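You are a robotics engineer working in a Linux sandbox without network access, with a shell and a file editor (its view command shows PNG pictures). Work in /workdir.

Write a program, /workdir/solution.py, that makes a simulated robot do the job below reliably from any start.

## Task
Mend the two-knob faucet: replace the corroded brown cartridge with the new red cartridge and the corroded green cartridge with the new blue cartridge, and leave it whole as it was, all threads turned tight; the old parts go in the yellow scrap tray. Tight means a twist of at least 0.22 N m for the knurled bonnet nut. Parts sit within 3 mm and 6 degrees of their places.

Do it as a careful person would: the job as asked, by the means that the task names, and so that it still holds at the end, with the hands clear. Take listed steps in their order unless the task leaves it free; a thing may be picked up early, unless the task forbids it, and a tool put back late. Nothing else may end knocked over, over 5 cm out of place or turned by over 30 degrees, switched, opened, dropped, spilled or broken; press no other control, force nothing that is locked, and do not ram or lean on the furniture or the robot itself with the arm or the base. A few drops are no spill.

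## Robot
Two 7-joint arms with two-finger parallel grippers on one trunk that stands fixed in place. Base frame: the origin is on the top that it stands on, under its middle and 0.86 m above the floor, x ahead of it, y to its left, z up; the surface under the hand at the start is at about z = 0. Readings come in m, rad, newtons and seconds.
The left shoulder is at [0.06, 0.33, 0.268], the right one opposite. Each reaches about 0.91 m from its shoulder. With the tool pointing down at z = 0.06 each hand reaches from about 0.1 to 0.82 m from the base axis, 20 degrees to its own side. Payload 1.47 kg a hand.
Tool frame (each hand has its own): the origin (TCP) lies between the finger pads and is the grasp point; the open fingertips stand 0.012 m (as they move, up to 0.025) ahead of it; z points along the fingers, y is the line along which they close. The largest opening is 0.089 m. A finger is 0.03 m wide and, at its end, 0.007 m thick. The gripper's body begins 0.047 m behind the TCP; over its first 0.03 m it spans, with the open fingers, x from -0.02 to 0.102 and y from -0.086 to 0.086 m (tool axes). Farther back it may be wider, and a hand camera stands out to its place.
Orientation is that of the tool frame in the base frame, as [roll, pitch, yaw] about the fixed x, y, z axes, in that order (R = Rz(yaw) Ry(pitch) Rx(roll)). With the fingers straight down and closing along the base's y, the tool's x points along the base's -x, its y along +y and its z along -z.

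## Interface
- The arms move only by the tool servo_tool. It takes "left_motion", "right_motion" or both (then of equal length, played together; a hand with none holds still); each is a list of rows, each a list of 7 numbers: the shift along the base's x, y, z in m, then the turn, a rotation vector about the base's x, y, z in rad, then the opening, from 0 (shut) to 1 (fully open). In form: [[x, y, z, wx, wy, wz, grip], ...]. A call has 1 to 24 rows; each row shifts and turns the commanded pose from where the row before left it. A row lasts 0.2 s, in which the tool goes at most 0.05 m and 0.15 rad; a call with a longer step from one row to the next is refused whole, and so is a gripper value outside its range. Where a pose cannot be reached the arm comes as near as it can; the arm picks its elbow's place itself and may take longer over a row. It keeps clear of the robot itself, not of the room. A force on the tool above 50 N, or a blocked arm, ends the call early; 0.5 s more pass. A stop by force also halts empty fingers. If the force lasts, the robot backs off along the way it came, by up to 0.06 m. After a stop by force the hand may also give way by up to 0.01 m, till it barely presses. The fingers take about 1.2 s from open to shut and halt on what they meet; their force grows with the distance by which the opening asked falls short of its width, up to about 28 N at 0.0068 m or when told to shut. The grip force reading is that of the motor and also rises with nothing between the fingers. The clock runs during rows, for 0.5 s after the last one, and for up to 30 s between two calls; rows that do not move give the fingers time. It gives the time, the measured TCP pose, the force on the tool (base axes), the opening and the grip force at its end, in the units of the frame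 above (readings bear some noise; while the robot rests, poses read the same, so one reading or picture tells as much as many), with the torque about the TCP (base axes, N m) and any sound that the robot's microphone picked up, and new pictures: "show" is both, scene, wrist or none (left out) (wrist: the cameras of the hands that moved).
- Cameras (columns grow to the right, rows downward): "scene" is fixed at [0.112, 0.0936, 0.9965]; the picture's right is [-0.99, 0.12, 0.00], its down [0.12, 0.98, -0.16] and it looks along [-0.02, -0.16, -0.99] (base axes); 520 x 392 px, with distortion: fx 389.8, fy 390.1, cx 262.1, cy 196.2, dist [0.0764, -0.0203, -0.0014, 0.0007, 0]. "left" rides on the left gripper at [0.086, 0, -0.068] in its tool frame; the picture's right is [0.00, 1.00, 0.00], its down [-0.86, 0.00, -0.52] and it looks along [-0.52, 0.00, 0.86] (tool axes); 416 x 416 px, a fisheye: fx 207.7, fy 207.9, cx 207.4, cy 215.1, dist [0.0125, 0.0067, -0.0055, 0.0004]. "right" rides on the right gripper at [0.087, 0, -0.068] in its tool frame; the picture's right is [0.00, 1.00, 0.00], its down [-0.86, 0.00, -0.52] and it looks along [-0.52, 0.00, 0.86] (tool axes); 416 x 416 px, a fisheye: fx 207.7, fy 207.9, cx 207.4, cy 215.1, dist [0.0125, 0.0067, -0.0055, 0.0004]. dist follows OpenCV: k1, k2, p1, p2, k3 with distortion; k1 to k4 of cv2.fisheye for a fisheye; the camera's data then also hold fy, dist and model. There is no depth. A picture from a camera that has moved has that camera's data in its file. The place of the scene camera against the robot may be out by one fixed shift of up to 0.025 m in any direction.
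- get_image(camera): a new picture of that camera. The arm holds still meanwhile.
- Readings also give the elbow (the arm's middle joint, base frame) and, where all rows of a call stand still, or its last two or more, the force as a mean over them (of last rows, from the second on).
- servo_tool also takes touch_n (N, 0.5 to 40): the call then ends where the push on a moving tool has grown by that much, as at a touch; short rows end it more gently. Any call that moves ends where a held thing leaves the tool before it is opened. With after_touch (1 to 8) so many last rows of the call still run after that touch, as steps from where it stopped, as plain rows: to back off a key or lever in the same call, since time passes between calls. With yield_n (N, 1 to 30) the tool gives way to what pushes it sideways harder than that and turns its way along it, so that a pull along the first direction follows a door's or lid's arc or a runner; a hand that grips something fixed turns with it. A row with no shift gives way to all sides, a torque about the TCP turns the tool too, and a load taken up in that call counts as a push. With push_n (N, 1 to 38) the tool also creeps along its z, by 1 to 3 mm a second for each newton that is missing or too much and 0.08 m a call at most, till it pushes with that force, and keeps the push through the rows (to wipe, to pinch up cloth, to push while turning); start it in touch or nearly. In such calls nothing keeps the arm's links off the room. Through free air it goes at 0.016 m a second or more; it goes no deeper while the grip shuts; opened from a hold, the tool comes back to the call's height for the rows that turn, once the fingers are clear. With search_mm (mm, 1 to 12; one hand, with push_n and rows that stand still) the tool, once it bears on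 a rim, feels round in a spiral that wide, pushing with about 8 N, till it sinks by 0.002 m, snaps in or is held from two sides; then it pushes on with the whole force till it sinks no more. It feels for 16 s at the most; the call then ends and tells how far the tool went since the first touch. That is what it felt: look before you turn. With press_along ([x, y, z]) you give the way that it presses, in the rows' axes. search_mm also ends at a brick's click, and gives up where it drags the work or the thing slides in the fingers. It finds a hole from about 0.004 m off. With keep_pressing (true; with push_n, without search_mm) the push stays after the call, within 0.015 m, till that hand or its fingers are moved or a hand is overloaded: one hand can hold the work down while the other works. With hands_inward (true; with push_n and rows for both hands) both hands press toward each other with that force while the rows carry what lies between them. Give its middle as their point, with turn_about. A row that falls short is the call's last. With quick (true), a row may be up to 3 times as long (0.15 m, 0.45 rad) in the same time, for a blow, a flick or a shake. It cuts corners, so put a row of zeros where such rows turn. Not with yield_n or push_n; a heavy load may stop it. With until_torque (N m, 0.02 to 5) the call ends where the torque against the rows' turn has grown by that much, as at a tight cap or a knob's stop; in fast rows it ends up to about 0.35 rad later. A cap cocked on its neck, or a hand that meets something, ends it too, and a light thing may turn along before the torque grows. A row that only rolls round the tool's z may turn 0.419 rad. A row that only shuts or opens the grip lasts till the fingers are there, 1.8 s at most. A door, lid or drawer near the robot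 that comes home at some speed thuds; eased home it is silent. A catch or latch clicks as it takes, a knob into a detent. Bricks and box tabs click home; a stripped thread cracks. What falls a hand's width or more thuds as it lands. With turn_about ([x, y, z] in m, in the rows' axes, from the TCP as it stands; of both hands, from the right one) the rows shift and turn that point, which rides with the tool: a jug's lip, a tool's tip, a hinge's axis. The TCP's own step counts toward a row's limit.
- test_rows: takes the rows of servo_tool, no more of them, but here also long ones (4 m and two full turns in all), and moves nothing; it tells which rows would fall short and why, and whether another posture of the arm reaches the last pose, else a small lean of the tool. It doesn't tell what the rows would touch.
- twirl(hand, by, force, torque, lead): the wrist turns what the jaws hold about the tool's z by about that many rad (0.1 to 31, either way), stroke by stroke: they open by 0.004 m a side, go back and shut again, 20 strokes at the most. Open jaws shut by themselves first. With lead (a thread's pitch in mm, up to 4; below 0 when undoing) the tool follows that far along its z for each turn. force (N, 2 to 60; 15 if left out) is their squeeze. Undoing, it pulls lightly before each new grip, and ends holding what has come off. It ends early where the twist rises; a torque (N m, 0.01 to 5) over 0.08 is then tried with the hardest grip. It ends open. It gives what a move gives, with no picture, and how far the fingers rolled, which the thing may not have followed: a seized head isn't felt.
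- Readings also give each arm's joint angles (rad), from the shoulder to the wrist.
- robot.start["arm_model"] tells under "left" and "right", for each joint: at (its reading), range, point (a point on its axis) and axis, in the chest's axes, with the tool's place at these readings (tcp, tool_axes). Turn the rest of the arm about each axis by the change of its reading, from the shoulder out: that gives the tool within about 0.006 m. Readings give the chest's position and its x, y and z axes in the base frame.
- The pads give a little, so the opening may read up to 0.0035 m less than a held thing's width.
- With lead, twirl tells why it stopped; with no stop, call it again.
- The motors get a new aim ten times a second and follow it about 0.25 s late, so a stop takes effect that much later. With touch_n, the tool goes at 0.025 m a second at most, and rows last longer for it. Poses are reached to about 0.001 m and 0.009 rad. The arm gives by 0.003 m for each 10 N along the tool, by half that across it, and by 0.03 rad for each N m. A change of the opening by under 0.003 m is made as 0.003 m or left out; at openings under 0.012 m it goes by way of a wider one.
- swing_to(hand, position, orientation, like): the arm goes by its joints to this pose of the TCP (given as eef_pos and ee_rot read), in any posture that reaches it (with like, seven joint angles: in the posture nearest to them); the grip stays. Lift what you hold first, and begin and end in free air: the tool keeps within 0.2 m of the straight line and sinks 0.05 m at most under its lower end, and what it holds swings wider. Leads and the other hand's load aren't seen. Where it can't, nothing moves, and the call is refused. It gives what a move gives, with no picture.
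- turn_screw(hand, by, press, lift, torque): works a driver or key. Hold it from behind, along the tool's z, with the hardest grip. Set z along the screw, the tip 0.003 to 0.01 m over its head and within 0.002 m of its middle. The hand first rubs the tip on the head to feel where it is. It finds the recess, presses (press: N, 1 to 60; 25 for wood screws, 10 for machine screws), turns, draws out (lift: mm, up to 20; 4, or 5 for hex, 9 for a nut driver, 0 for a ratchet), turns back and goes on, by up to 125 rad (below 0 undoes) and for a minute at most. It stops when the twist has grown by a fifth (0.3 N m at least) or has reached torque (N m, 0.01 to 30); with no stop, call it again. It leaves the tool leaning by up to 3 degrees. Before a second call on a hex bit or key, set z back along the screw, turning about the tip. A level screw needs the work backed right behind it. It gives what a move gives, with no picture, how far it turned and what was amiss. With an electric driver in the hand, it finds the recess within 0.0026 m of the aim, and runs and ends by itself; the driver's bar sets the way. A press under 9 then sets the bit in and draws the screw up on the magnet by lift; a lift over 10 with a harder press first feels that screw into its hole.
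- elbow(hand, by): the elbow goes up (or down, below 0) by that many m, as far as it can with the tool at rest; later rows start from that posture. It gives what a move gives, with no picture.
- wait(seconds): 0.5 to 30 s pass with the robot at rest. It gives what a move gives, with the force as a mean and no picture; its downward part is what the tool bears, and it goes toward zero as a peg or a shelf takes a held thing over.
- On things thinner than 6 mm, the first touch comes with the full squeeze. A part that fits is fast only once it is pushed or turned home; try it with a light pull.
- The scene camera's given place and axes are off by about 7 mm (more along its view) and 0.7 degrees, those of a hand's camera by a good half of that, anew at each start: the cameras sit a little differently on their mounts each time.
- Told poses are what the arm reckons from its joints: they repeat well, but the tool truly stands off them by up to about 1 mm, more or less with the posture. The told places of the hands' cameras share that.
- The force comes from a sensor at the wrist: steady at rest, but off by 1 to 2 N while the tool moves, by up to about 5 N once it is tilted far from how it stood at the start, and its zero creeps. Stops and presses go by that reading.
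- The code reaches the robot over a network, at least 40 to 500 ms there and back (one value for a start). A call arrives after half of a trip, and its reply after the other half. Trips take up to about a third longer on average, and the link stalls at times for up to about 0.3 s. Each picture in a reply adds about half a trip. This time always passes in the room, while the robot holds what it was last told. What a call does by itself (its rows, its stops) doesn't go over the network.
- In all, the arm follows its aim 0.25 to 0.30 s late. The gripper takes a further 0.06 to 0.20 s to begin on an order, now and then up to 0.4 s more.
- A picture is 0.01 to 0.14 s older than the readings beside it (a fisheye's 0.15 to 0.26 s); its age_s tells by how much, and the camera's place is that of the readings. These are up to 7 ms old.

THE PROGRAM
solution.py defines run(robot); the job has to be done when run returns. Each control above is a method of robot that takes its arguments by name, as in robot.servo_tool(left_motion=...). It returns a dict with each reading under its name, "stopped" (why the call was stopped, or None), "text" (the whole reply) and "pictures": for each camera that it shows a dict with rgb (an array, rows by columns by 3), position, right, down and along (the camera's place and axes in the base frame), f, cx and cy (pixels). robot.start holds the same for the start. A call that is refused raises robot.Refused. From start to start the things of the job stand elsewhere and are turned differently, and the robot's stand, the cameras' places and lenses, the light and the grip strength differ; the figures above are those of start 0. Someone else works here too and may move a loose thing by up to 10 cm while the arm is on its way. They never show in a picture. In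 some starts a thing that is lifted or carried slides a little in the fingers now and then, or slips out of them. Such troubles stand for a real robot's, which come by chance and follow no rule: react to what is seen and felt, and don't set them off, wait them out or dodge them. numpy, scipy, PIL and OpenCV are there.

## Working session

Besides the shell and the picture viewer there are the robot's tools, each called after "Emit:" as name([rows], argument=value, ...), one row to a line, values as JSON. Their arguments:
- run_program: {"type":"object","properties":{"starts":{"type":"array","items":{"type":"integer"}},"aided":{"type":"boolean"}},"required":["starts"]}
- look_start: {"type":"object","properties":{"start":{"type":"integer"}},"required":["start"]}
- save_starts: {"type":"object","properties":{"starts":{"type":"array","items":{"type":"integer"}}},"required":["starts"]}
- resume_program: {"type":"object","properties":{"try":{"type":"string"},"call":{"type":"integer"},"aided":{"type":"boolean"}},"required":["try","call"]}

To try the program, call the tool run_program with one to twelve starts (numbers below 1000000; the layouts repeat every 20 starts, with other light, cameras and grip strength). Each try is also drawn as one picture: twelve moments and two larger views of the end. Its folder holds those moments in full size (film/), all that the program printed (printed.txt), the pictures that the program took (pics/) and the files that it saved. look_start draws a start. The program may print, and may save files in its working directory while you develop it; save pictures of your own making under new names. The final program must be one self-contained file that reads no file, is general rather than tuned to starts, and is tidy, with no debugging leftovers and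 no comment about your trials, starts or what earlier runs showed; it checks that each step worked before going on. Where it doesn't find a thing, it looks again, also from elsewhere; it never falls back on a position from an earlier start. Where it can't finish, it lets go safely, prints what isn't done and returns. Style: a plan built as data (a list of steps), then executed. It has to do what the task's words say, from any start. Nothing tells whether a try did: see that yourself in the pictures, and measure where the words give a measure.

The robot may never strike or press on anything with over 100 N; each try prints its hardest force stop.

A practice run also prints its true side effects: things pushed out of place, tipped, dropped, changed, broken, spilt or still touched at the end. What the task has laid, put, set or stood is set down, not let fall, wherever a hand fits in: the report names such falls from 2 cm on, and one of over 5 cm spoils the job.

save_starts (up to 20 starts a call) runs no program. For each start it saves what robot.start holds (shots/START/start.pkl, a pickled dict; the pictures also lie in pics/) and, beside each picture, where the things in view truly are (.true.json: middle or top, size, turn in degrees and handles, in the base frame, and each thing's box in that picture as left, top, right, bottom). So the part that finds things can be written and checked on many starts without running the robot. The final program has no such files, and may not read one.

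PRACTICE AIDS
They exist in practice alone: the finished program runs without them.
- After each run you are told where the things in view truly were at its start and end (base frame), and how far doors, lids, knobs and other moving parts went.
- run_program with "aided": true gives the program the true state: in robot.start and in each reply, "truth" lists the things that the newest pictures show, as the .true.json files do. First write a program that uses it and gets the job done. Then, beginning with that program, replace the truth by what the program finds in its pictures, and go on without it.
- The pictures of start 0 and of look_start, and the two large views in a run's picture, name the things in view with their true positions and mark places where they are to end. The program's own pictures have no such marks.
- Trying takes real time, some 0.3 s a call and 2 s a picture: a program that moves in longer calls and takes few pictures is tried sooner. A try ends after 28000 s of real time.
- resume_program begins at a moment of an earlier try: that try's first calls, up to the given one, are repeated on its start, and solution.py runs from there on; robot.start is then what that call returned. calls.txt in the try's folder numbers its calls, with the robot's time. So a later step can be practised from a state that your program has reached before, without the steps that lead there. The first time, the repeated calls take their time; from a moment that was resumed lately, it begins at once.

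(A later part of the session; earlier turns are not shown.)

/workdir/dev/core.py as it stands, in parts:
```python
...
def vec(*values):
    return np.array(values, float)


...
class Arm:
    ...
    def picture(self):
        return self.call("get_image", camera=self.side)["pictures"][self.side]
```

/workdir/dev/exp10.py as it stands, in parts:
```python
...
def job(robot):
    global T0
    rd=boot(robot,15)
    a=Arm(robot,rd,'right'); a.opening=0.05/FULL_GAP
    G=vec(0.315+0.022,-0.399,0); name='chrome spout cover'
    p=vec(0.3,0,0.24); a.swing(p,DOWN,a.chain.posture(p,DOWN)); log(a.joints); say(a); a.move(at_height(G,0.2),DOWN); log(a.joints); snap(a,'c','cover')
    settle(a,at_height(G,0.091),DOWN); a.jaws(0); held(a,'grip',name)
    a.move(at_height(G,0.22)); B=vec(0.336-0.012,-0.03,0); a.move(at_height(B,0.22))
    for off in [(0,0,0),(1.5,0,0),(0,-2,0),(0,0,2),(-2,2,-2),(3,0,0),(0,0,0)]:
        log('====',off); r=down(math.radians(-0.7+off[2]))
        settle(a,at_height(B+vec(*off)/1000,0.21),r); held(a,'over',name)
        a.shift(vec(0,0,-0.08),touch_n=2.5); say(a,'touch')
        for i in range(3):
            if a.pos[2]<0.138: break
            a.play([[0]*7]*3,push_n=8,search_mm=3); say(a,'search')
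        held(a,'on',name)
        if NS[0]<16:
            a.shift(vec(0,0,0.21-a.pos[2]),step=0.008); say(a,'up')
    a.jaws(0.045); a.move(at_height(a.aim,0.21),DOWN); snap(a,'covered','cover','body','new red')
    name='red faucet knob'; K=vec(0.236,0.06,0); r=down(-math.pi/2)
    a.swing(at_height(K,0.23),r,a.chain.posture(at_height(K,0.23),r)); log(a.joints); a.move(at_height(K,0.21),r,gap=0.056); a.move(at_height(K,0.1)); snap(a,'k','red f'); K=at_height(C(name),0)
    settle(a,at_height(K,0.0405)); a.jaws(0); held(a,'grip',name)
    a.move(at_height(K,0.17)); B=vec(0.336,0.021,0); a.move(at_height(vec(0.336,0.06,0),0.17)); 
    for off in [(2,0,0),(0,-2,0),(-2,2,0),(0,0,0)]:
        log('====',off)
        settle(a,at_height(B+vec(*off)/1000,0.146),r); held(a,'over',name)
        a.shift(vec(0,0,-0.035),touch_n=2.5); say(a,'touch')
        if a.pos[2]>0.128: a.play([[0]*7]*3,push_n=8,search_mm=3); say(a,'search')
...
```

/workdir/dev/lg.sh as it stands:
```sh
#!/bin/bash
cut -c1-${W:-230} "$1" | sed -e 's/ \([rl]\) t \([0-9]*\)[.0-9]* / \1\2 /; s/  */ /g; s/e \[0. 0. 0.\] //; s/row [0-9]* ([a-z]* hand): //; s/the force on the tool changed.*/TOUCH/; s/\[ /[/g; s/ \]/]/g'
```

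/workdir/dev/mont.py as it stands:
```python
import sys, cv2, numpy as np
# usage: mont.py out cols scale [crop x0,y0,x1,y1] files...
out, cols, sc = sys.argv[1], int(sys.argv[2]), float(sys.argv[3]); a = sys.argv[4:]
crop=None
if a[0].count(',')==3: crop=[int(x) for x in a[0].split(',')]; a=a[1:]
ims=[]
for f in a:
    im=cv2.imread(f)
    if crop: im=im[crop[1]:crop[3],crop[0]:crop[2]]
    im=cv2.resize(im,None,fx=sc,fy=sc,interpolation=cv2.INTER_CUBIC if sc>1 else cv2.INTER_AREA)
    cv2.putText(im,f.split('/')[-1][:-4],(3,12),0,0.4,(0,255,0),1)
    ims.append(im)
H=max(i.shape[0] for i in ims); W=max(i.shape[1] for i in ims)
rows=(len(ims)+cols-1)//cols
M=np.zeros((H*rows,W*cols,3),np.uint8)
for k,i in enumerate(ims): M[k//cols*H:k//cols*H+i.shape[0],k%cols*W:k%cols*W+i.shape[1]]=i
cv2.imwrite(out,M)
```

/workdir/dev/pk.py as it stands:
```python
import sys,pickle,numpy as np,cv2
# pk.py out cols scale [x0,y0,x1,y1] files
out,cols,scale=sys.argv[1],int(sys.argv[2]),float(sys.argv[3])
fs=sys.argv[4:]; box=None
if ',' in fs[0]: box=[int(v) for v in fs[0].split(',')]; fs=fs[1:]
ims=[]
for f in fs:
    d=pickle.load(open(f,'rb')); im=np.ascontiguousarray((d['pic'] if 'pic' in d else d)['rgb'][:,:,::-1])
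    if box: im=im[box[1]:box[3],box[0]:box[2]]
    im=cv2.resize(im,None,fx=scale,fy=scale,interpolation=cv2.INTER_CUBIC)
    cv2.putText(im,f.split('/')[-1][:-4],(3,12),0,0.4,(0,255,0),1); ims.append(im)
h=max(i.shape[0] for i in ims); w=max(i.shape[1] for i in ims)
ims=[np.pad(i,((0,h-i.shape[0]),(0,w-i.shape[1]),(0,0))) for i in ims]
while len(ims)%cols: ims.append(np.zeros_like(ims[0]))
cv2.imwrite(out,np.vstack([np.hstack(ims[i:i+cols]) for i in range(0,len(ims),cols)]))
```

```bash
cd /workdir; dev/lg.sh runs/013_start15/log.txt | cut -c1-150 | sed -e 's/chrome spout //; s/red faucet //; s/it sank.*/SANK/'
```

```text
[0.876 -0.209 0.063 2.229 0.014 1.126 -2.211]
 r535 [0.2995 0. 0.2396] j7 -2.21 F [-0.1 -0.5 0.1] T [0.08 0. -0.01] g 0.0504 
[0.522 -0.806 -0.667 2.651 -0.494 1.218 -2.936]
 cover [0.315, -0.399, 0.052] -90.0 0 [0.0, 0.104]
HELD grip cover [20.9 -0.2 39.8] tilt 0 yaw -90.0 gap 0.0207 z 0.052
==== (0, 0, 0)
HELD over cover [21.5 0.6 39.] tilt 0 yaw -91.0 gap 0.0207 z 0.171
touch r558 [0.3233 -0.0304 0.1353] j7 -2.26 F [-0.4 0. -1.9] T [-0.02 -0.04 -0.01] g 0.0207 TOUCH
HELD on cover [21.4 0.2 39.3] tilt 0 yaw -91.0 gap 0.0207 z 0.096
up r560 [0.3235 -0.0303 0.2107] e [-0.2 -0.1 -0.7] j7 -2.25 F [-0.1 -0.3 -2.6] T [0.05 -0.02 -0.01] g 0.0207 
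==== (1.5, 0, 0)
HELD over cover [21.7 0.6 39.6] tilt 0 yaw -91.0 gap 0.0207 z 0.171
touch r565 [0.3264 -0.0295 0.1413] j7 -2.26 F [-0.6 -0.2 -1.9] T [0.04 -0.08 -0.01] g 0.0207 TOUCH
search r571 [0.3233 -0.0299 0.1352] j7 -2.26 F [-0.3 -0.4 -1.4] T [0.09 -0.02 0.01] g 0.0207 SANK
HELD on cover [21.5 0.5 39.1] tilt 0 yaw -91.0 gap 0.0207 z 0.096
up r574 [0.3235 -0.0292 0.2101] e [-0.2 -0.7 -0.1] j7 -2.24 F [-0.5 -0.1 -1.9] T [0.03 -0.06 -0.01] g 0.0207 
==== (0, -2, 0)
HELD over cover [21.6 -0.4 38.9] tilt 0 yaw -91.0 gap 0.0207 z 0.171
touch r581 [0.3241 -0.032 0.1412] j7 -2.26 F [-0.5 -0.4 -1.8] T [0.07 -0.07 0.] g 0.0207 TOUCH
search r585 [0.322 -0.0305 0.1352] j7 -2.25 F [-0.6 -0.4 -1.7] T [0.08 -0.08 -0.01] g 0.0207 SANK
HELD on cover [21.4 -0. 39.] tilt 0 yaw -91.0 gap 0.0207 z 0.096
up r588 [0.3219 -0.0299 0.2101] e [0.1 -0.6 -0.1] j7 -2.24 F [0. 0. -2.3] T [0.01 0.01 -0.01] g 0.0207 
==== (0, 0, 2)
HELD over cover [21.1 0.5 38.7] tilt 1 yaw -89.0 gap 0.0207 z 0.171
touch r593 [0.3246 -0.0297 0.1399] j7 -2.30 F [0.4 0. -2.] T [0.03 -0.13 -0.06] g 0.0207 TOUCH
search r610 [0.3218 -0.0305 0.1346] j7 -2.29 F [0.7 -4.9 7.1] T [0.18 -0.21 -0.09] g 0.0207 ['the right tool went since the first touch: [-0.0029, -0.
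HELD on cover [20.7 0.3 38.6] tilt 0 yaw -89.0 gap 0.0207 z 0.096
up r613 [0.3194 -0.0294 0.2062] e [2.4 -1.1 3.8] j7 -2.29 F [-0.5 -0.1 -2.1] T [0.02 -0.06 0.] g 0.0207 
==== (-2, 2, -2)
HELD over cover [21. 0.3 38.4] tilt 0 yaw -93.0 gap 0.0207 z 0.171
touch r619 [0.3211 -0.0279 0.174] j7 -2.24 F [-0.4 -0.3 -2.] T [0.05 -0.05 -0.01] g 0.0207 TOUCH
search r624 [0.3212 -0.0305 0.1401] j7 -2.21 F [-0.6 -0.4 -1.7] T [0.08 -0.05 0.01] g 0.0207 SANK
search r634 [0.3203 -0.0319 0.1347] j7 -2.28 F [0. 0.3 -2.3] T [0.09 -0.11 0.01] g 0.0207 SANK
HELD on cover [20.9 -0.2 37.4] tilt 1 yaw -90.0 gap 0.0207 z 0.097
up r637 [0.3205 -0.0317 0.21] e [-0.2 -0.2 0.] j7 -2.27 F [-0.5 -0.3 -2.1] T [0.06 -0.06 -0.01] g 0.0207 
==== (3, 0, 0)
HELD over cover [20.9 -0.4 37.8] tilt 1 yaw -90.0 gap 0.0207 z 0.173
touch r641 [0.3263 -0.0304 0.173] j7 -2.29 F [-0.4 -0.4 -1.6] T [0.06 -0.02 0.01] g 0.0207 TOUCH
search r646 [0.3254 -0.0307 0.1392] j7 -2.29 F [-0.3 -0.4 -1.9] T [0.08 -0.01 0.] g 0.0207 SANK
search r653 [0.3222 -0.0311 0.1332] j7 -2.25 F [-0.6 -0.4 -1.6] T [0.06 -0.05 0.] g 0.0207 SANK
HELD on cover [21.1 0.7 36.7] tilt 0 yaw -91.0 gap 0.0207 z 0.096
up r656 [0.3221 -0.0308 0.2101] e [0.1 -0.3 -0.1] j7 -2.25 F [-0.5 -0.3 -2.3] T [0.05 -0.06 0.] g 0.0207 
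==== (0, 0, 0)
HELD over cover [21. -0.2 36.2] tilt 1 yaw -91.0 gap 0.0207 z 0.174
touch r662 [0.3238 -0.0303 0.1385] j7 -2.27 F [-0.6 -0.5 -2.2] T [0.08 -0.08 0.] g 0.0207 TOUCH
search r671 [0.3231 -0.0324 0.133] j7 -2.29 F [-0.2 0.8 -1.9] T [0.07 -0.07 0.02] g 0.0207 SANK
HELD on cover [21.3 0.1 36.9] tilt 0 yaw -90.0 gap 0.0207 z 0.096
 new red cartridge [0.337, 0.02, 0.082] 149.0 1 [0.052, 0.112]
 cover [0.303, -0.032, 0.096] -90.0 0 [0.044, 0.148]
 faucet body [0.336, -0.03, 0.045] -90.0 0 [0.014, 0.076]
[1.065 -0.134 0.08 2.182 0.009 1.098 -0.431]
 knob [0.236, 0.06, 0.028] -90.0 0 [0.012, 0.044]
HELD grip knob [-0.3 0.2 12.5] tilt 0 yaw -90.0 gap 0.0405 z 0.028
==== (2, 0, 0)
HELD over knob [-0.8 0.6 12.1] tilt 0 yaw -90.0 gap 0.0405 z 0.134
touch r691 [0.3382 0.0205 0.1354] j7 -0.68 F [-0.2 -0.2 -0.8] T [0.04 -0.01 0.] g 0.0405 TOUCH
search r700 [0.3367 0.0201 0.1204] j7 -0.69 F [-0.5 -0.2 2.1] T [0.01 -0.05 0.] g 0.0405 SANK
HELD on knob [-0.3 0.3 12.4] tilt 3 yaw -90.0 gap 0.0405 z 0.108
up r703 [0.3363 0.0197 0.1491] j7 -0.69 F [-0.3 -0.3 -0.6] T [0.05 -0.03 0.] g 0.0405 
==== (0, -2, 0)
HELD over knob [-0.4 -0.1 12.7] tilt 2 yaw -91.0 gap 0.0405 z 0.133
touch r706 [0.3365 0.0201 0.1199] j7 -0.68 F [0. 1.7 -0.3] T [0.09 -0.04 0.] g 0.0405 TOUCH
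HELD on knob [-0.2 0.5 11.9] tilt 1 yaw -91.0 gap 0.0405 z 0.108
up r709 [0.3361 0.0187 0.1509] j7 -0.67 F [0. -0.2 -0.5] T [0.04 0.01 0.01] g 0.0405 
==== (-2, 2, 0)
HELD over knob [0.2 0.5 12.8] tilt 1 yaw -91.0 gap 0.0405 z 0.133
touch r712 [0.3348 0.0232 0.136] j7 -0.66 F [-0.5 -0.3 0.4] T [0.04 -0.04 0.01] g 0.0405 TOUCH
search r718 [0.3367 0.0212 0.1193] j7 -0.67 F [0.1 -0.6 1.1] T [0.07 0.01 0.01] g 0.0405 SANK
HELD on knob [-0.2 0.2 12.3] tilt 0 yaw -90.0 gap 0.0405 z 0.107
up r721 [0.3367 0.0213 0.1498] j7 -0.67 F [-0.2 -0.4 -0.6] T [0.07 -0.02 0.01] g 0.0405 
==== (0, 0, 0)
HELD over knob [-0.1 0.5 12.] tilt 0 yaw -90.0 gap 0.0405 z 0.134
touch r723 [0.336 0.0212 0.1342] j7 -0.67 F [-0.1 -0.6 -0.2] T [0.09 0. 0.01] g 0.0405 TOUCH
search r730 [0.3358 0.02 0.1197] j7 -0.67 F [-0.6 0.3 1.5] T [0.05 -0.03 -0.01] g 0.0405 SANK
HELD on knob [-0.2 0.1 11.7] tilt 2 yaw -90.0 gap 0.0405 z 0.108
push r732 [0.3366 0.0214 0.1193] j7 -0.68 F [-1.7 -1.9 15.8] T [-0.03 0. 0.01] g 0.0405 
push r735 [0.3362 0.0211 0.1175] j7 -0.68 F [-1. -1.1 26.9] T [-0.01 0.05 -0.02] g 0.0405 ['heard: snap']
push r737 [0.3361 0.0214 0.114] j7 -0.69 F [-1.2 -2.2 35.5] T [-0.09 0.03 0.04] g 0.0405 
relax r738 [0.336 0.0214 0.114] e [0.1 0. 2.] j7 -0.69 F [-1. 0. 31.6] T [-0.02 0. 0.] g 0.0405 
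tug r739 [0.336 0.0214 0.114] e [0.1 0. 5.] j7 -0.69 F [1.2 2.8 25.4] T [0.01 -0.05 0.01] g 0.0405 
tug r740 [0.3359 0.0213 0.114] e [0.2 0.1 7.] j7 -0.69 F [2.8 4.8 21.2] T [0.04 -0.08 0.01] g 0.0405 
 cover [0.303, -0.03, 0.096] -90.0 0 [0.044, 0.148]
 knob [0.336, 0.021, 0.106] -90.0 0 [0.09, 0.122]
 faucet body [0.336, -0.03, 0.045] -90.0 0 [0.014, 0.076]
```

```bash
cd /workdir; ls shots/0/pics; python3 dev/mont.py dev/m.png 5 1.25 60,40,330,370 $(for s in 0 1 4 5 7 9 12 14 16 19; do ls shots/$s/pics/*scene.png; done)
```

```text
000_left.json
000_left.png
000_left.true.json
000_right.json
000_right.png
000_right.true.json
000_scene.json
000_scene.png
000_scene.true.json
```

View /workdir/dev/m.png

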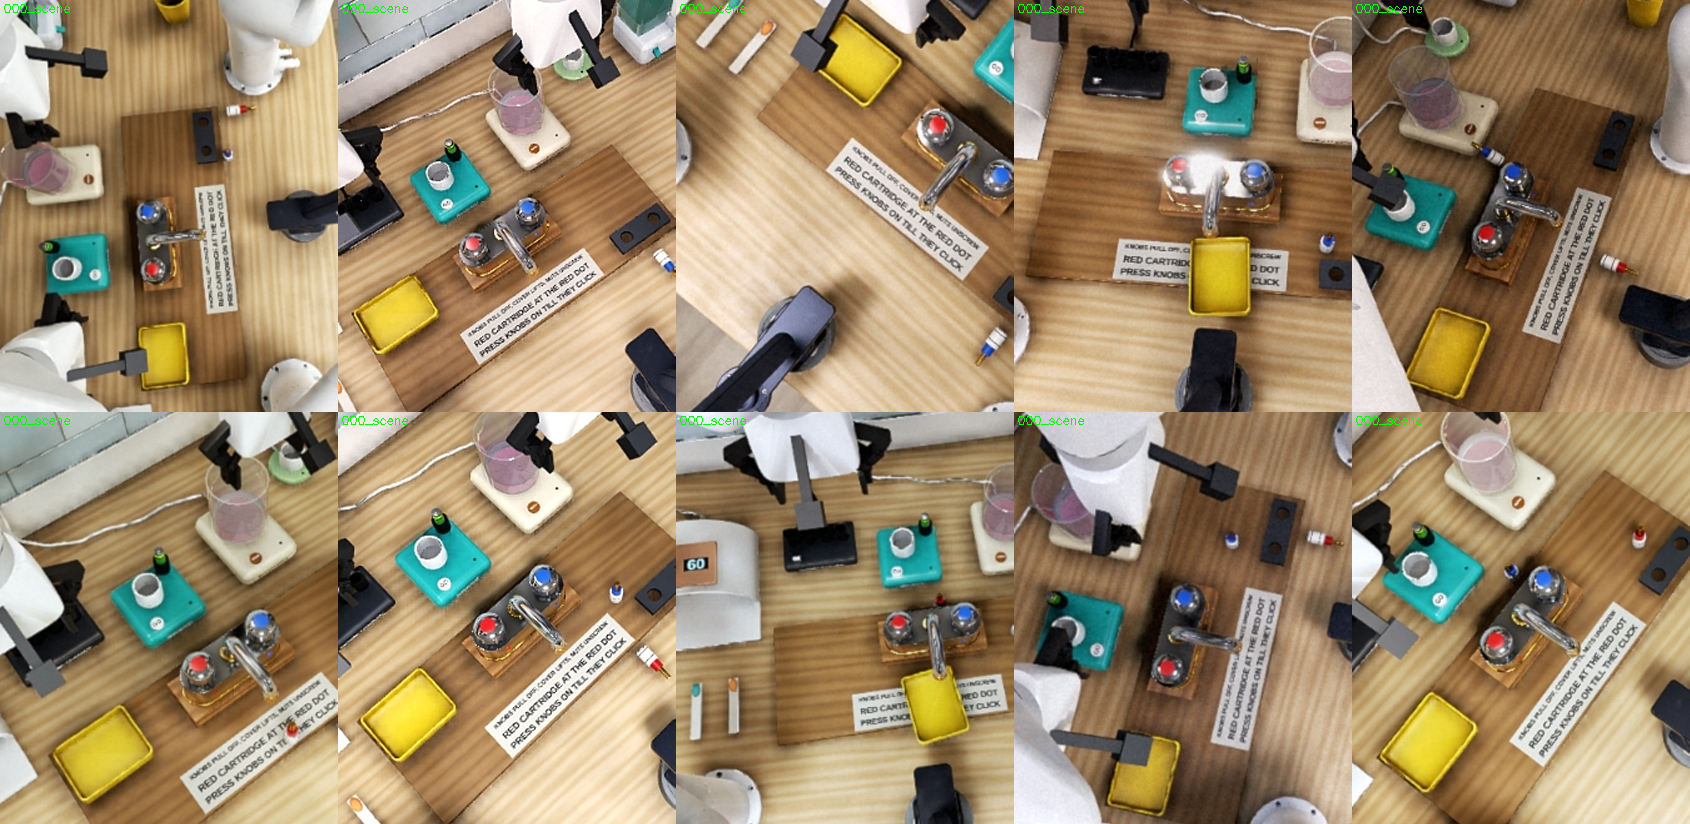

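```bash
cd /workdir; python3 - <<'EOF'
import pickle
d=pickle.load(open('shots/5/start.pkl','rb'))
for k,p in d['pictures'].items(): print(k,{a:(b if a!='rgb' else b.shape) for a,b in p.items()})
print([k for k in d if k not in('pictures','text','arm_model')])
EOF
cat > dev/view.py <<'EOF'

# ---------------------------------------------------------------- cameras

class View:
    """A picture with its camera; a hand's camera may be corrected by a shift and a turn in the tool's axes."""

    def __init__(self, picture, tool=np.eye(3), correction=np.zeros(6)):
        self.picture, self.tool = picture, tool
        self.rgb = picture["rgb"]
        self.fisheye = len(picture["dist"]) == 4
        self.focal, self.middle = vec(picture["f"], picture["fy"]), vec(picture["cx"], picture["cy"])
        self.origin = np.array(picture["position"]) + tool @ correction[:3]
        axes = np.array([picture["right"], picture["down"], picture["along"]], float)
        self.axes = axes @ Rotation.from_rotvec(tool @ correction[3:]).as_matrix().T
        self.maps = {}

    def project(self, points):
        """The pixels of points."""
        local = (np.asarray(points, float) - self.origin) @ self.axes.T
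        k = self.picture["dist"]
        if self.fisheye:
            off = np.hypot(local[..., 0], local[..., 1]) + 1e-9
            angle = np.minimum(np.arctan2(off, local[..., 2]), 1.5)
            plane = local[..., :2] * (angle * np.polyval([*k[::-1], 1], angle ** 2) / off)[..., None]
        else:
            plane = local[..., :2] / np.maximum(local[..., 2:], 0.05)
            plane = plane * np.polyval([k[4], k[1], k[0], 1], np.minimum((plane ** 2).sum(-1), 1.0))[..., None]
        return plane * self.focal + self.middle

    def ray(self, pixel):
        """The direction in which a pixel looks."""
        plane = (np.asarray(pixel, float) - self.middle) / self.focal
        k = self.picture["dist"]
        terms = [*k[::-1], 1] if self.fisheye else [k[4], k[1], k[0], 1]
        off = size = np.linalg.norm(plane) + 1e-9
        for _ in range(6):
            size = off / np.polyval(terms, size ** 2)
        angle = size if self.fisheye else math.atan(size)
        return vec(*(plane / off * math.sin(angle)), math.cos(angle)) @ self.axes

    def on_level(self, pixel, z):
        """The point at this height that a pixel shows."""
        ray = self.ray(pixel)
        return self.origin + ray * (z - self.origin[2]) / min(ray[2], -0.05)
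EOF
cat > dev/off.py <<'EOF'
import glob,pickle,json,os
exec(open('/workdir/dev/core.py').read()); exec(open('/workdir/dev/view.py').read())
np.set_printoptions(precision=4, suppress=True, linewidth=200)
def snaps(run,pat='*'):
    for f in sorted(glob.glob(f'/workdir/runs/{run}/s[0-9][0-9][0-9]_{pat}.pkl')):
        d=pickle.load(open(f,'rb')); d['file']=f; d['T']={}
        for t in d.get('truth') or []: d['T'].setdefault(t['name'],[]).append(t)
        yield d
def hsv(rgb): return cv2.cvtColor(np.asarray(rgb,np.float32).reshape(-1,1,3)/255,cv2.COLOR_RGB2HSV).reshape(np.shape(rgb))
def blobs(mask,minn=5):
    n,l,st,ce=cv2.connectedComponentsWithStats(mask.astype(np.uint8))
    return [(ce[i],st[i,4]) for i in range(1,n) if st[i,4]>=minn]
def truecal(run,side):
    obs=[]
    for d in snaps(run):
        if d['side']!=side: continue
        v=View(d['pic'],d['rot']); c=v.rgb.astype(float)
        for col,m in (('red',c[...,0]>1.7*np.maximum(c[...,1],c[...,2])+10),('blue',c[...,2]>1.5*c[...,0]+20)):
            if col=='red': m&=c[...,1]<1.35*c[...,2]+8
            for t in d['T'].get(col+' faucet knob',[]):
                if t['tilt']>1: continue
                P=vec(*t['centre'])+vec(0,0,0.016); px=v.project(P); dist=np.linalg.norm(P-v.origin)
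                if np.linalg.norm(px-v.middle)>170: continue
                area=np.pi*(0.009*208/dist)**2*(v.origin[2]-P[2])/dist
                b=[(ce,n) for ce,n in blobs(m) if np.linalg.norm(ce-px)<20 and 0.75*area<n<1.5*area]
                if b: obs.append((d,P,b[0][0],dist))
    def res(x): return np.concatenate([(View(d['pic'],d['rot'],x).project(P)-ce)*dist/208*1000 for d,P,ce,dist in obs]+[x[:3]/0.004*0.5,x[3:]/0.007*0.5])
    r=least_squares(res,np.zeros(6),loss='soft_l1',f_scale=0.7,x_scale=0.003)
    return r.x,len(obs),np.sqrt(np.mean(r.fun[:-6]**2))
EOF
cat > /tmp/a.py <<'EOF'
exec(open('/workdir/dev/off.py').read())
cal={}
for s in (6,8,11,15,26,28):
    x,n,rms=truecal(f'009_start{s}','right'); print(s,x*1000,n,rms); cal[s]=x
pickle.dump(cal,open('/workdir/dev/cal009.pkl','wb'))
EOF
python3 /tmp/a.py
```

```text
scene {'position': array([-0.0445, -0.0811,  0.8836]), 'right': array([ 0.0669, -0.9978,  0.    ]), 'down': array([-0.9312, -0.0624, -0.3591]), 'along': array([ 0.3583,  0.024 , -0.9333]), 'f': 496.1, 'cx': 262.1, 'cy': 196.2, 'fy': 496.6, 'dist': array([ 0.0764, -0.0203, -0.0014,  0.0007,  0.    ]), 'model': 'radial', 'age_s': 0.039, 'rgb': (392, 520, 3)}
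right {'position': array([ 0.3409, -0.2672,  0.3623]), 'right': array([-0.001 ,  1.    , -0.0024]), 'down': array([0.856 , 0.0021, 0.5171]), 'along': array([ 0.5171, -0.0016, -0.8559]), 'f': 207.7, 'cx': 207.4, 'cy': 215.1, 'fy': 207.9, 'dist': array([ 0.0125,  0.0067, -0.0055,  0.0004]), 'model': 'fisheye', 'age_s': 0.207, 'rgb': (416, 416, 3)}
left {'position': array([0.2786, 0.1425, 0.4148]), 'right': array([-6.0e-04,  1.0e+00, -2.2e-03]), 'down': array([0.8553, 0.0017, 0.518 ]), 'along': array([ 0.518 , -0.0016, -0.8553]), 'f': 207.7, 'cx': 207.4, 'cy': 215.1, 'fy': 207.9, 'dist': array([ 0.0125,  0.0067, -0.0055,  0.0004]), 'model': 'fisheye', 'age_s': 0.247, 'rgb': (416, 416, 3)}
['stopped', 'time', 'left_eef_pos', 'left_ee_rot', 'left_wrist_force', 'left_ft_torque', 'left_finger_gap', 'left_gripper_force', 'left_joint angles', 'left_elbow', 'right_eef_pos', 'right_ee_rot', 'right_wrist_force', 'right_ft_torque', 'right_finger_gap', 'right_gripper_force', 'right_joint angles', 'right_elbow', 'chest position', 'chest axes']
6 [ 0.0009 -3.3769 -1.3065  1.8687 -2.0566  4.0602] 2 0.1033844570141613
8 [  3.5057  -2.4817  -5.73    -3.3207  -5.8123 -10.9028] 30 0.5575054353093047
11 [  3.5756   0.7255  -2.6456   5.7599  -3.5822 -11.7432] 29 0.5526364269411026
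15 [-0.2723  2.8091 -1.5733  8.4473 -6.0965 -7.7003] 23 0.7307150722421861
26 [  2.6635   5.8853  -9.3703   4.6558 -13.4968  -7.6966] 22 0.6977941881373961
28 [ -3.8752   2.8786   0.0601   0.6703 -11.0317  -5.7049] 23 1.1641833068453737
```

```bash
cd /workdir; cat > /tmp/b.py <<'EOF'
exec(open('/workdir/dev/off.py').read())
cal=pickle.load(open('/workdir/dev/cal009.pkl','rb'))
def samp(v,P):
    px=v.project(P); ok=(np.linalg.norm(px-v.middle,axis=1)<170)&(px[:,1]<230)
    px=np.round(px[ok]).astype(int); return v.rgb[px[:,1],px[:,0]]
def side(v,c,r,z0,z1):
    a0=math.atan2(*(v.origin-c)[1::-1]); a=a0+np.linspace(-0.7,0.7,7)
    return np.array([[c[0]+r*math.cos(t),c[1]+r*math.sin(t),z] for t in a for z in np.linspace(z0,z1,4)])
def ring(c,r,z): return np.array([[c[0]+r*math.cos(t),c[1]+r*math.sin(t),z] for t in np.linspace(0,6.2,16)])
from collections import defaultdict
for s in (8,11,15,26,28):
    S=defaultdict(list)
    for d in snaps(f'009_start{s}'):
        if d['side']!='right': continue
        v=View(d['pic'],d['rot'],cal[s])
        for n,ts in d['T'].items():
            for t in ts:
                if 'centre' not in t or t.get('tilt',9)>1: continue
                c=vec(*t['centre'])
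                if np.linalg.norm(c-v.origin)>0.25: continue
                if 'cartridge' in n and c[2]<0.05:
                    S[n[:-10]+' body'].append(samp(v,side(v,c,0.01,c[2]-0.02,c[2]-0.004)))
                    S[n[:-10]+' collar'].append(samp(v,side(v,c,0.0075,c[2]+0.004,c[2]+0.01)))
                if 'nut' in n and c[2]<0.03:
                    S['nut top'].append(samp(v,ring(c,0.0135,c[2]+0.0085))); S['nut side'].append(samp(v,side(v,c,0.018,c[2]-0.005,c[2]+0.005)))
                if 'knob' in n: S[n[:4]+' cap'].append(samp(v,ring(c,0.005,c[2]+0.016)))
                if 'tray' in n: S['tray'].append(samp(v,ring(c,0.03,0.016)))
                if n=='faucet body':
                    S['board'].append(samp(v,ring(c+vec(0,-0.17,0),0.02,0.012))); S['table'].append(samp(v,ring(c+vec(-0.19,0.1,0),0.02,0.0)))
                    S['label'].append(samp(v,np.array([[c[0]-0.073,c[1]+y,0.012] for y in np.linspace(-0.1,0.1,10)])))
                if 'cover' in n and c[2]<0.06:
                    S['plate'].append(samp(v,np.vstack([ring(c+vec(0.034,y,0),0.018,0.045) for y in (-0.051,0.051)])))
    print('start',s)
    for k in sorted(S):
        a=np.vstack(S[k]) if S[k] else []
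        if len(a)<10: continue
        h=hsv(a); h[:,0]=(h[:,0]+60)%360-60
        q=np.percentile(h,[12,50,88],axis=0)
        print('  %-22s n%5d H %4.0f %4.0f %4.0f  S %.2f %.2f %.2f  V %.2f %.2f %.2f'%(k,len(a),*q.T.ravel()))
EOF
python3 /tmp/b.py | head -56
```

```text
start 8
  board                  n  344 H   30   31   32  S 0.59 0.62 0.66  V 0.51 0.56 0.62
  corroded brown body    n   56 H   24   27   37  S 0.47 0.68 0.87  V 0.20 0.30 0.46
  corroded brown collar  n   56 H   23   25   26  S 0.60 0.67 0.77  V 0.26 0.33 0.37
  corroded green body    n   28 H   59  104  133  S 0.28 0.35 0.40  V 0.24 0.32 0.44
  corroded green collar  n   28 H  128  130  135  S 0.33 0.37 0.39  V 0.39 0.45 0.54
  label                  n  377 H   29   32   34  S 0.50 0.54 0.61  V 0.43 0.65 0.74
  new blue body          n  488 H   30   36   45  S 0.06 0.13 0.29  V 0.34 0.70 0.84
  new blue collar        n  430 H  223  225  231  S 0.42 0.69 0.84  V 0.29 0.59 0.73
  new red body           n   92 H   20   35   39  S 0.10 0.16 0.24  V 0.40 0.57 0.81
  new red collar         n   42 H    2    2    5  S 0.64 0.80 0.86  V 0.51 0.64 0.71
  nut side               n  459 H   32   38   40  S 0.55 0.80 0.93  V 0.41 0.55 0.69
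  nut top                n  217 H   37   38   40  S 0.82 0.87 0.91  V 0.47 0.55 0.69
  plate                  n   69 H   29   36   84  S 0.02 0.13 0.54  V 0.53 0.67 0.84
  red  cap               n  334 H   -1    0    1  S 0.66 0.76 0.81  V 0.87 0.93 0.99
  table                  n  108 H   37   39   41  S 0.24 0.28 0.33  V 0.83 0.87 0.92
  tray                   n   72 H   44   48   51  S 0.74 0.83 0.91  V 0.56 0.78 0.88
start 11
  board                  n  295 H   33   34   35  S 0.48 0.52 0.55  V 0.43 0.49 0.56
  corroded brown body    n   84 H   25   37   49  S 0.34 0.60 0.85  V 0.15 0.23 0.49
  corroded brown collar  n   61 H   25   27   29  S 0.57 0.63 0.68  V 0.20 0.25 0.29
  corroded green body    n   28 H   92  145  158  S 0.15 0.46 0.60  V 0.12 0.21 0.42
  corroded green collar  n   28 H  152  155  158  S 0.41 0.48 0.53  V 0.35 0.41 0.51
  label                  n  352 H   30   33   35  S 0.35 0.42 0.48  V 0.35 0.53 0.62
  new blue body          n  432 H   68  188  207  S 0.03 0.06 0.14  V 0.29 0.68 0.85
  new blue collar        n  392 H  223  224  226  S 0.68 0.82 0.92  V 0.31 0.64 0.78
  new red body           n  208 H   34  100  201  S 0.03 0.05 0.20  V 0.21 0.56 0.85
  new red collar         n  192 H   -2   -1    1  S 0.50 0.80 0.92  V 0.29 0.62 0.75
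  nut side               n  414 H   36   42   44  S 0.52 0.76 0.92  V 0.26 0.41 0.56
  nut top                n  192 H   42   43   45  S 0.75 0.82 0.88  V 0.34 0.45 0.60
  plate                  n   64 H   32  180  202  S 0.04 0.10 0.41  V 0.41 0.56 0.84
  red  cap               n  229 H   -5   -4   -3  S 0.60 0.74 0.80  V 0.84 0.88 0.93
  table                  n   62 H   44   46   50  S 0.12 0.16 0.21  V 0.75 0.81 0.86
  tray                   n   69 H   49   53   55  S 0.69 0.77 0.88  V 0.55 0.75 0.85
start 15
  board                  n  366 H   29   30   31  S 0.60 0.63 0.65  V 0.42 0.46 0.49
  corroded brown body    n   84 H   21   25   38  S 0.39 0.70 0.86  V 0.13 0.19 0.37
  corroded brown collar  n   78 H   21   23   24  S 0.61 0.71 0.83  V 0.18 0.24 0.27
  corroded green body    n   28 H   65  128  145  S 0.21 0.38 0.42  V 0.15 0.20 0.28
  corroded green collar  n   28 H  141  145  147  S 0.36 0.38 0.41  V 0.33 0.37 0.41
  label                  n  372 H   27   30   31  S 0.49 0.55 0.62  V 0.35 0.52 0.58
  new blue body          n  438 H   23   28   32  S 0.05 0.15 0.35  V 0.18 0.49 0.69
  new blue collar        n  361 H  223  226  231  S 0.48 0.74 0.90  V 0.19 0.43 0.62
  new red body           n   81 H    6   27   33  S 0.05 0.11 0.30  V 0.29 0.50 0.69
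  new red collar         n   28 H    0    1    1  S 0.78 0.87 0.90  V 0.49 0.58 0.63
  nut side               n  425 H   31   37   39  S 0.55 0.81 0.92  V 0.27 0.41 0.52
  nut top                n  180 H   36   37   38  S 0.86 0.90 0.94  V 0.28 0.38 0.51
  plate                  n   65 H   22   30   34  S 0.04 0.10 0.57  V 0.36 0.45 0.59
  red  cap               n  295 H   -2   -1   -0  S 0.63 0.78 0.83  V 0.70 0.74 0.77
  table                  n   77 H   35   36   37  S 0.24 0.28 0.34  V 0.66 0.70 0.73
  tray                   n   71 H   44   48   50  S 0.81 0.88 0.93  V 0.44 0.62 0.70
start 26
  blue cap               n   10 H  223  223  223  S 0.88 0.89 0.90  V 0.61 0.64 0.66
  board                  n  309 H   30   31   32  S 0.57 0.63 0.66  V 0.42 0.49 0.55
  corroded brown body    n   84 H   24   33   43  S 0.42 0.71 0.95  V 0.14 0.25 0.48
  corroded brown collar  n   83 H   24   25   27  S 0.68 0.75 0.90  V 0.19 0.25 0.35
```

```bash
cd /workdir/runs/009_start15; python3 ../../dev/pk.py ../../dev/m.png 3 3 110,80,310,240 s011_cover.pkl s072_coverpark.pkl s015_parked.pkl ../009_start26/s001_knob.pkl ../009_start8/s031_nutpark.pkl ../009_start8/s024_parked.pkl; cd /workdir; python3 - <<'EOF'
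import json,glob
names={}
for f in glob.glob('shots/*/pics/*.true.json'):
    s=int(f.split('/')[1])
    for t in json.load(open(f)):
        if 'new' in t['name'] or 'tray' in t['name'] or t['name']=='faucet body': names[(s,t['name'])]=t
for s in range(20):
    F=names.get((s,'faucet body'),{}).get('centre')
    print(s,F[:2] if F else None,'|',*[(n[4],names[(s,n)]['centre'],names[(s,n)]['tilt']) for n in ('new red cartridge','new blue cartridge') if (s,n) in names])
EOF
```

```text
Traceback (most recent call last):
  File "<stdin>", line 6, in <module>
TypeError: string indices must be integers, not 'str'
```

View /workdir/dev/m.png

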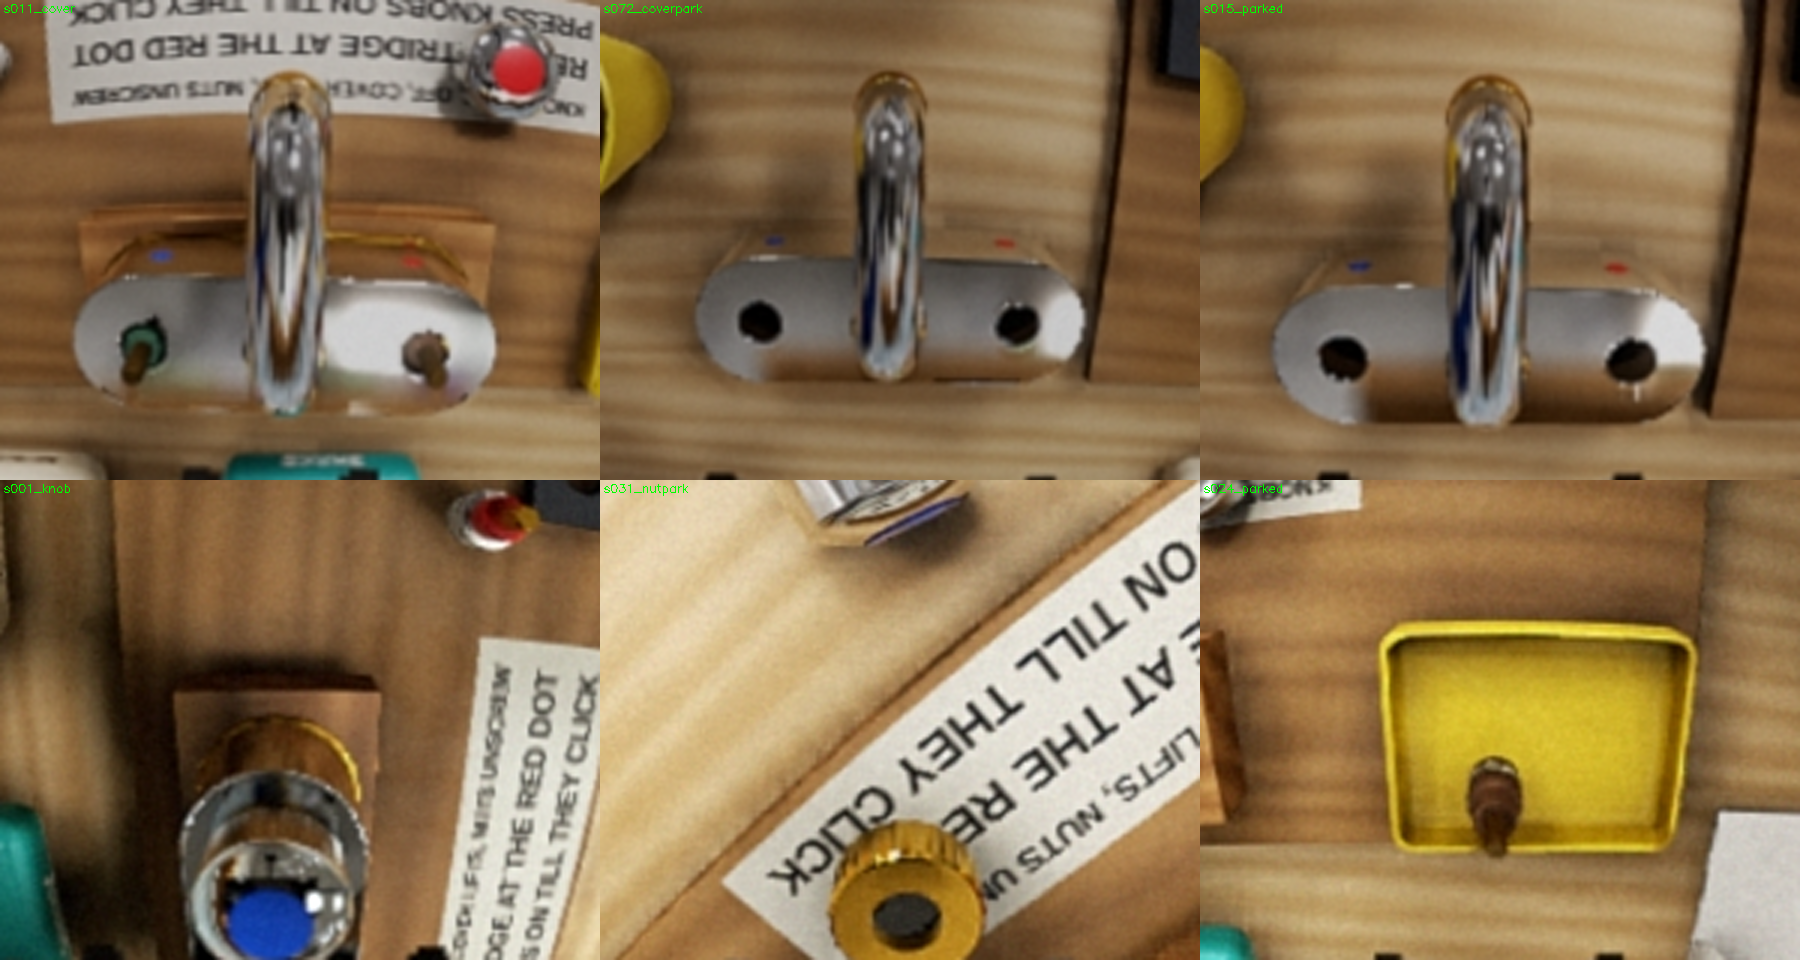

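```bash
cd /workdir; python3 - <<'EOF'
import json,glob
names={}
for f in glob.glob('shots/*/pics/*.true.json'):
    s=int(f.split('/')[1]); d=json.load(open(f))
    for t in (d if isinstance(d,list) else d['things']):
        if 'new' in t['name'] or 'tray' in t['name'] or t['name']=='faucet body': names[(s,t['name'])]=t
for s in range(20):
    F=names.get((s,'faucet body'),{}).get('centre')
    print(s,F[:2] if F else None,*[(n[4],*names[(s,n)]['centre'],names[(s,n)]['tilt'],names[(s,n)]['yaw']) for n in ('new red cartridge','new blue cartridge') if (s,n) in names])
EOF
cat > /tmp/c.py <<'EOF'
exec(open('/workdir/dev/off.py').read())
from scipy.optimize import minimize
cal=pickle.load(open('/workdir/dev/cal009.pkl','rb'))
def ramp(v,m,w): return np.clip((v-m)/w,-1,1)
def cmap(v,name):
    if name not in v.maps:
        r,g,b=np.moveaxis(v.rgb.astype(np.float32),2,0); top=np.maximum(np.maximum(r,g),b); lit=np.clip((top-22)/25,0,1); top=top+10
        m={'red':lambda:ramp((r-g-abs(g-b))/top,0.3,0.2)*lit,'blue':lambda:ramp((b-np.maximum(r,g))/top,0.17,0.2)*lit,
           'white':lambda:ramp((np.minimum(np.minimum(r,g),b)+10)/top,0.72,0.15)*lit,'brass':lambda:ramp((g-b)/top,0.40,0.08)*lit,'dark':lambda:ramp(-top,-65,30)}[name]()
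        v.maps[name]=m
    return v.maps[name]
A=np.linspace(0,2*np.pi,20,endpoint=False); CIR=np.stack([np.cos(A),np.sin(A),0*A],1)
def cyl(r,z0,z1): return np.vstack([CIR*r+[0,0,z0],CIR*r+[0,0,z1]])
class Canvas:
    def __init__(s,v,c,rad):
        s.v=v; px=v.project(c); h=int(rad*v.focal[0]/np.linalg.norm(c-v.origin)*1.3)+4; s.z=4
        s.M=np.array([[s.z,0,-(px[0]-h)*s.z],[0,s.z,-(px[1]-h)*s.z]]); s.n=2*h*s.z; s.m={}
    def score(s,pieces):
        free=np.ones((s.n,s.n),np.uint8); t=0; area=0
        for P,c,w in sorted(pieces,key=lambda p:np.linalg.norm(p[0].mean(0)-s.v.origin)):
            px=s.v.project(P)*s.z+s.M[:,2]; hull=cv2.convexHull(np.round(px*16).astype(np.int32))
            m=np.zeros_like(free); cv2.fillConvexPoly(m,hull,1,8,4); m&=free; free^=m
            if w:
                if c not in s.m: s.m[c]=cv2.warpAffine(cmap(s.v,c),s.M,(s.n,s.n))
                n=cv2.countNonZero(m); t+=w*n*cv2.mean(s.m[c],m)[0]; area+=w*n
        return t/s.z**2,area/s.z**2
def nm(f,n,step):
    r=minimize(f,np.zeros(n),method='Nelder-Mead',options={'initial_simplex':np.vstack([np.zeros(n),np.diag(step)]),'xatol':3e-5,'fatol':0.05,'maxfev':400}); return r.x,r.fun
EOF
cat > /tmp/d.py <<'EOF'
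exec(open('/tmp/c.py').read())
# cartridge dims: shared dims, per-view xy
for s in (8,11,15,26):
  for name,col in (('new blue cartridge','blue'),('new red cartridge','red')):
    V=[]
    for d in snaps(f'009_start{s}'):
        if d['side']!='right' or name not in d['T']: continue
        t=d['T'][name][0]; c=vec(*t['centre']); v=View(d['pic'],d['rot'],cal[s]); px=v.project(c)
        if t['tilt']>1 or c[2]>0.045 or np.linalg.norm(c-v.origin)>0.19 or px[1]>235 or np.linalg.norm(px-v.middle)>170 or d['gap']<0.02: continue
        V.append((Canvas(v,c,0.04),c-[0,0,0.03]))
    V=V[:4]
    if not V: continue
    def model(p,x): return [(cyl(0.01,0,0.028+x[0])+p,'white',.5),(cyl(0.0075+x[2],0.028+x[0],0.043+x[1])+p,col,1),(cyl(0.004,0.043+x[1],0.06)+p,'brass',0.2)]
    x=np.zeros(3); off=[np.zeros(3)]*len(V)
    for it in range(3):
        off=[vec(*nm(lambda u:-cv.score(model(p+[*u,0],x))[0],2,[.001,.001])[0],0) for cv,p in V]
        x=nm(lambda x:-sum(cv.score(model(p+o,x))[0] for (cv,p),o in zip(V,off)),3,[.001]*3)[0]
    print(s,col,np.round(x*1000+[28,43,7.5],1),[np.round(o[:2]*1000,1) for o in off],[round(np.divide(*cv.score(model(p+o,x))),2) for (cv,p),o in zip(V,off)])
# dots
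for s in (8,11,15,26):
  for what in ('faucet body','chrome spout cover'):
    for col,sg in (('red',1),('blue',-1)):
        rays=[];rr=[]
        for d in snaps(f'009_start{s}'):
            if d['side']!='right' or what not in d['T'] or 'chrome spout cover' not in d['T']: continue
            cov=d['T']['chrome spout cover'][0]; t=d['T'][what][0]
            if what=='faucet body' and cov['centre'][2]>0.06 or t['tilt']>1 or abs(t['yaw']+90)>0.6: continue
            o=vec(*t['centre'])*[1,1,0] if what=='faucet body' else vec(*t['centre'])+[0.034,0,-0.052]
            v=View(d['pic'],d['rot'],cal[s]); P=o+([-0.022,sg*0.051,0.044] if what=='faucet body' else [-0.028,sg*0.051,0.025]); px=v.project(P)
            if np.linalg.norm(px-v.middle)>170 or np.linalg.norm(P-v.origin)>0.3: continue
            b=[(ce,n) for ce,n in blobs(cmap(v,col)>0,4) if np.linalg.norm(ce-px)<12 and n<160]
            if len(b)==1: rays.append((v.origin-o,v.ray(b[0][0]))); r=v.ray(b[0][0]); rr.append(math.sqrt(b[0][1]/np.pi/abs(r[2 if what=='faucet body' else 0]))*np.linalg.norm(P-v.origin)/208)
        if len(rays)>2:
            r=least_squares(lambda p:np.concatenate([np.cross(p-o,d) for o,d in rays])*1000,vec(-0.02,sg*0.05,0.04),loss='soft_l1')
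            print(s,what,col,len(rays),np.round(r.x*1000,1),'rms',np.round(np.sqrt(np.mean(r.fun**2)),2),'r',np.round(np.median(rr)*1000,1))
EOF
time python3 /tmp/d.py
```

```text
0 [0.285, 0.02] ('r', 0.096, -0.238, 0.01, 90, -89.0) ('b', 0.134, -0.143, 0.03, 0, 150.0)
1 [0.335, 0.07] ('r', 0.185, -0.2, 0.03, 0, -44.0) ('b', 0.147, -0.135, 0.01, 90, 90.0)
2 [0.285, 0.07] ('r', 0.223, -0.198, 0.042, 0, 151.0) ('b', 0.13, -0.163, 0.03, 0, 102.0)
3 [0.335, 0.12] ('r', 0.378, -0.005, 0.042, 0, 17.0) ('b', 0.183, 0.038, 0.03, 0, 153.0)
4 [0.335, -0.03] ('r', 0.423, -0.151, 0.026, 50, -87.0) ('b', 0.149, -0.223, 0.01, 90, -89.0)
5 None ('r', 0.243, -0.296, 0.01, 90, 8.0) ('b', 0.22, -0.14, 0.042, 0, -144.0)
6 [0.335, -0.03] ('r', 0.266, -0.179, 0.042, 0, 45.0) ('b', 0.342, -0.227, 0.042, 0, -171.0)
7 None ('r', 0.1, -0.076, 0.01, 90, 86.0) ('b', 0.372, -0.193, 0.026, 51, 107.0)
8 [0.335, -0.03] ('r', 0.27, -0.218, 0.042, 0, 121.0) ('b', 0.307, -0.145, 0.042, 0, 18.0)
9 [0.335, 0.02] ('r', 0.21, 0.012, 0.042, 0, 24.0) ('b', 0.155, -0.059, 0.01, 90, -94.0)
10 [0.335, 0.12] ('r', 0.185, 0.026, 0.03, 0, -158.0) ('b', 0.297, 0.001, 0.042, 0, -91.0)
11 [0.335, -0.03] ('r', 0.223, -0.162, 0.042, 0, 10.0) ('b', 0.297, -0.147, 0.042, 0, -152.0)
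12 [0.335, 0.02] ('r', 0.152, -0.081, 0.01, 90, 89.0) ('b', 0.268, -0.113, 0.042, 0, 142.0)
13 [0.335, -0.03] ('r', 0.306, -0.247, 0.042, 0, -84.0) ('b', 0.199, -0.141, 0.042, 0, 99.0)
14 None ('r', 0.341, -0.051, 0.042, 0, 24.0) ('b', 0.279, -0.176, 0.042, 0, -36.0)
15 [0.335, -0.03] ('r', 0.265, -0.215, 0.042, 0, 146.0) ('b', 0.227, -0.163, 0.042, 0, 18.0)
16 [0.285, 0.07] ('r', 0.098, -0.141, 0.01, 90, -91.0) ('b', 0.247, -0.102, 0.042, 0, -78.0)
17 None ('r', 0.134, -0.009, 0.03, 0, 24.0) ('b', 0.307, -0.136, 0.042, 0, -127.0)
18 None ('r', 0.132, -0.112, 0.03, 0, 80.0) ('b', 0.334, -0.144, 0.042, 0, 7.0)
19 [0.285, 0.02] ('r', 0.232, -0.183, 0.042, 0, 150.0) ('b', 0.356, -0.031, 0.03, 0, -156.0)
8 blue [25.8 41.7  7. ] [array([0.7, 0.6]), array([-0.1,  1.4])] [np.float64(0.57), np.float64(0.72)]
11 blue [27.1 42.5  7.4] [array([ 2.7, -1.5]), array([-0.7,  2.3])] [np.float64(0.67), np.float64(0.76)]
11 red [26.4 44.2  6.8] [array([ 4. , -1.7])] [np.float64(0.68)]
15 blue [26.6 41.8  6.8] [array([ 1.5, -0.7]), array([-2.7, -0.2])] [np.float64(0.33), np.float64(0.62)]
26 red [24.2 47.1  7.1] [array([ 0.4, -2.5])] [np.float64(0.58)]
8 faucet body red 30 [-22.7  51.9  43. ] rms 0.59 r 4.6
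8 faucet body blue 42 [-22.1 -49.9  42.8] rms 0.65 r 4.3
8 chrome spout cover red 10 [-26.5  48.1  22. ] rms 0.59 r 4.1
8 chrome spout cover blue 7 [-26.5 -46.7  21.7] rms 0.29 r 4.4
11 faucet body red 12 [-23.7  52.7  44. ] rms 0.57 r 4.7
11 faucet body blue 18 [-23.  -49.4  44.2] rms 1.06 r 4.5
11 chrome spout cover red 5 [-26.9  47.8  22.2] rms 0.35 r 4.3
11 chrome spout cover blue 6 [-25.  -48.2  19.1] rms 0.38 r 4.6
15 faucet body red 22 [-22.9  50.9  43.1] rms 0.46 r 4.6
15 faucet body blue 24 [-23.7 -50.9  44.5] rms 1.27 r 4.6
15 chrome spout cover red 7 [-28.2  47.   24.8] rms 0.33 r 4.4
26 faucet body red 24 [-22.4  50.4  45.6] rms 0.53 r 4.7
26 faucet body blue 36 [-22.4 -51.1  45.8] rms 0.66 r 4.4
26 chrome spout cover red 10 [-27.8  46.7  26.2] rms 0.8 r 4.4
26 chrome spout cover blue 6 [-28.3 -46.9  26.9] rms 0.3 r 4.3
real	0m3.286s
user	0m3.134s
sys	0m0.342s
```

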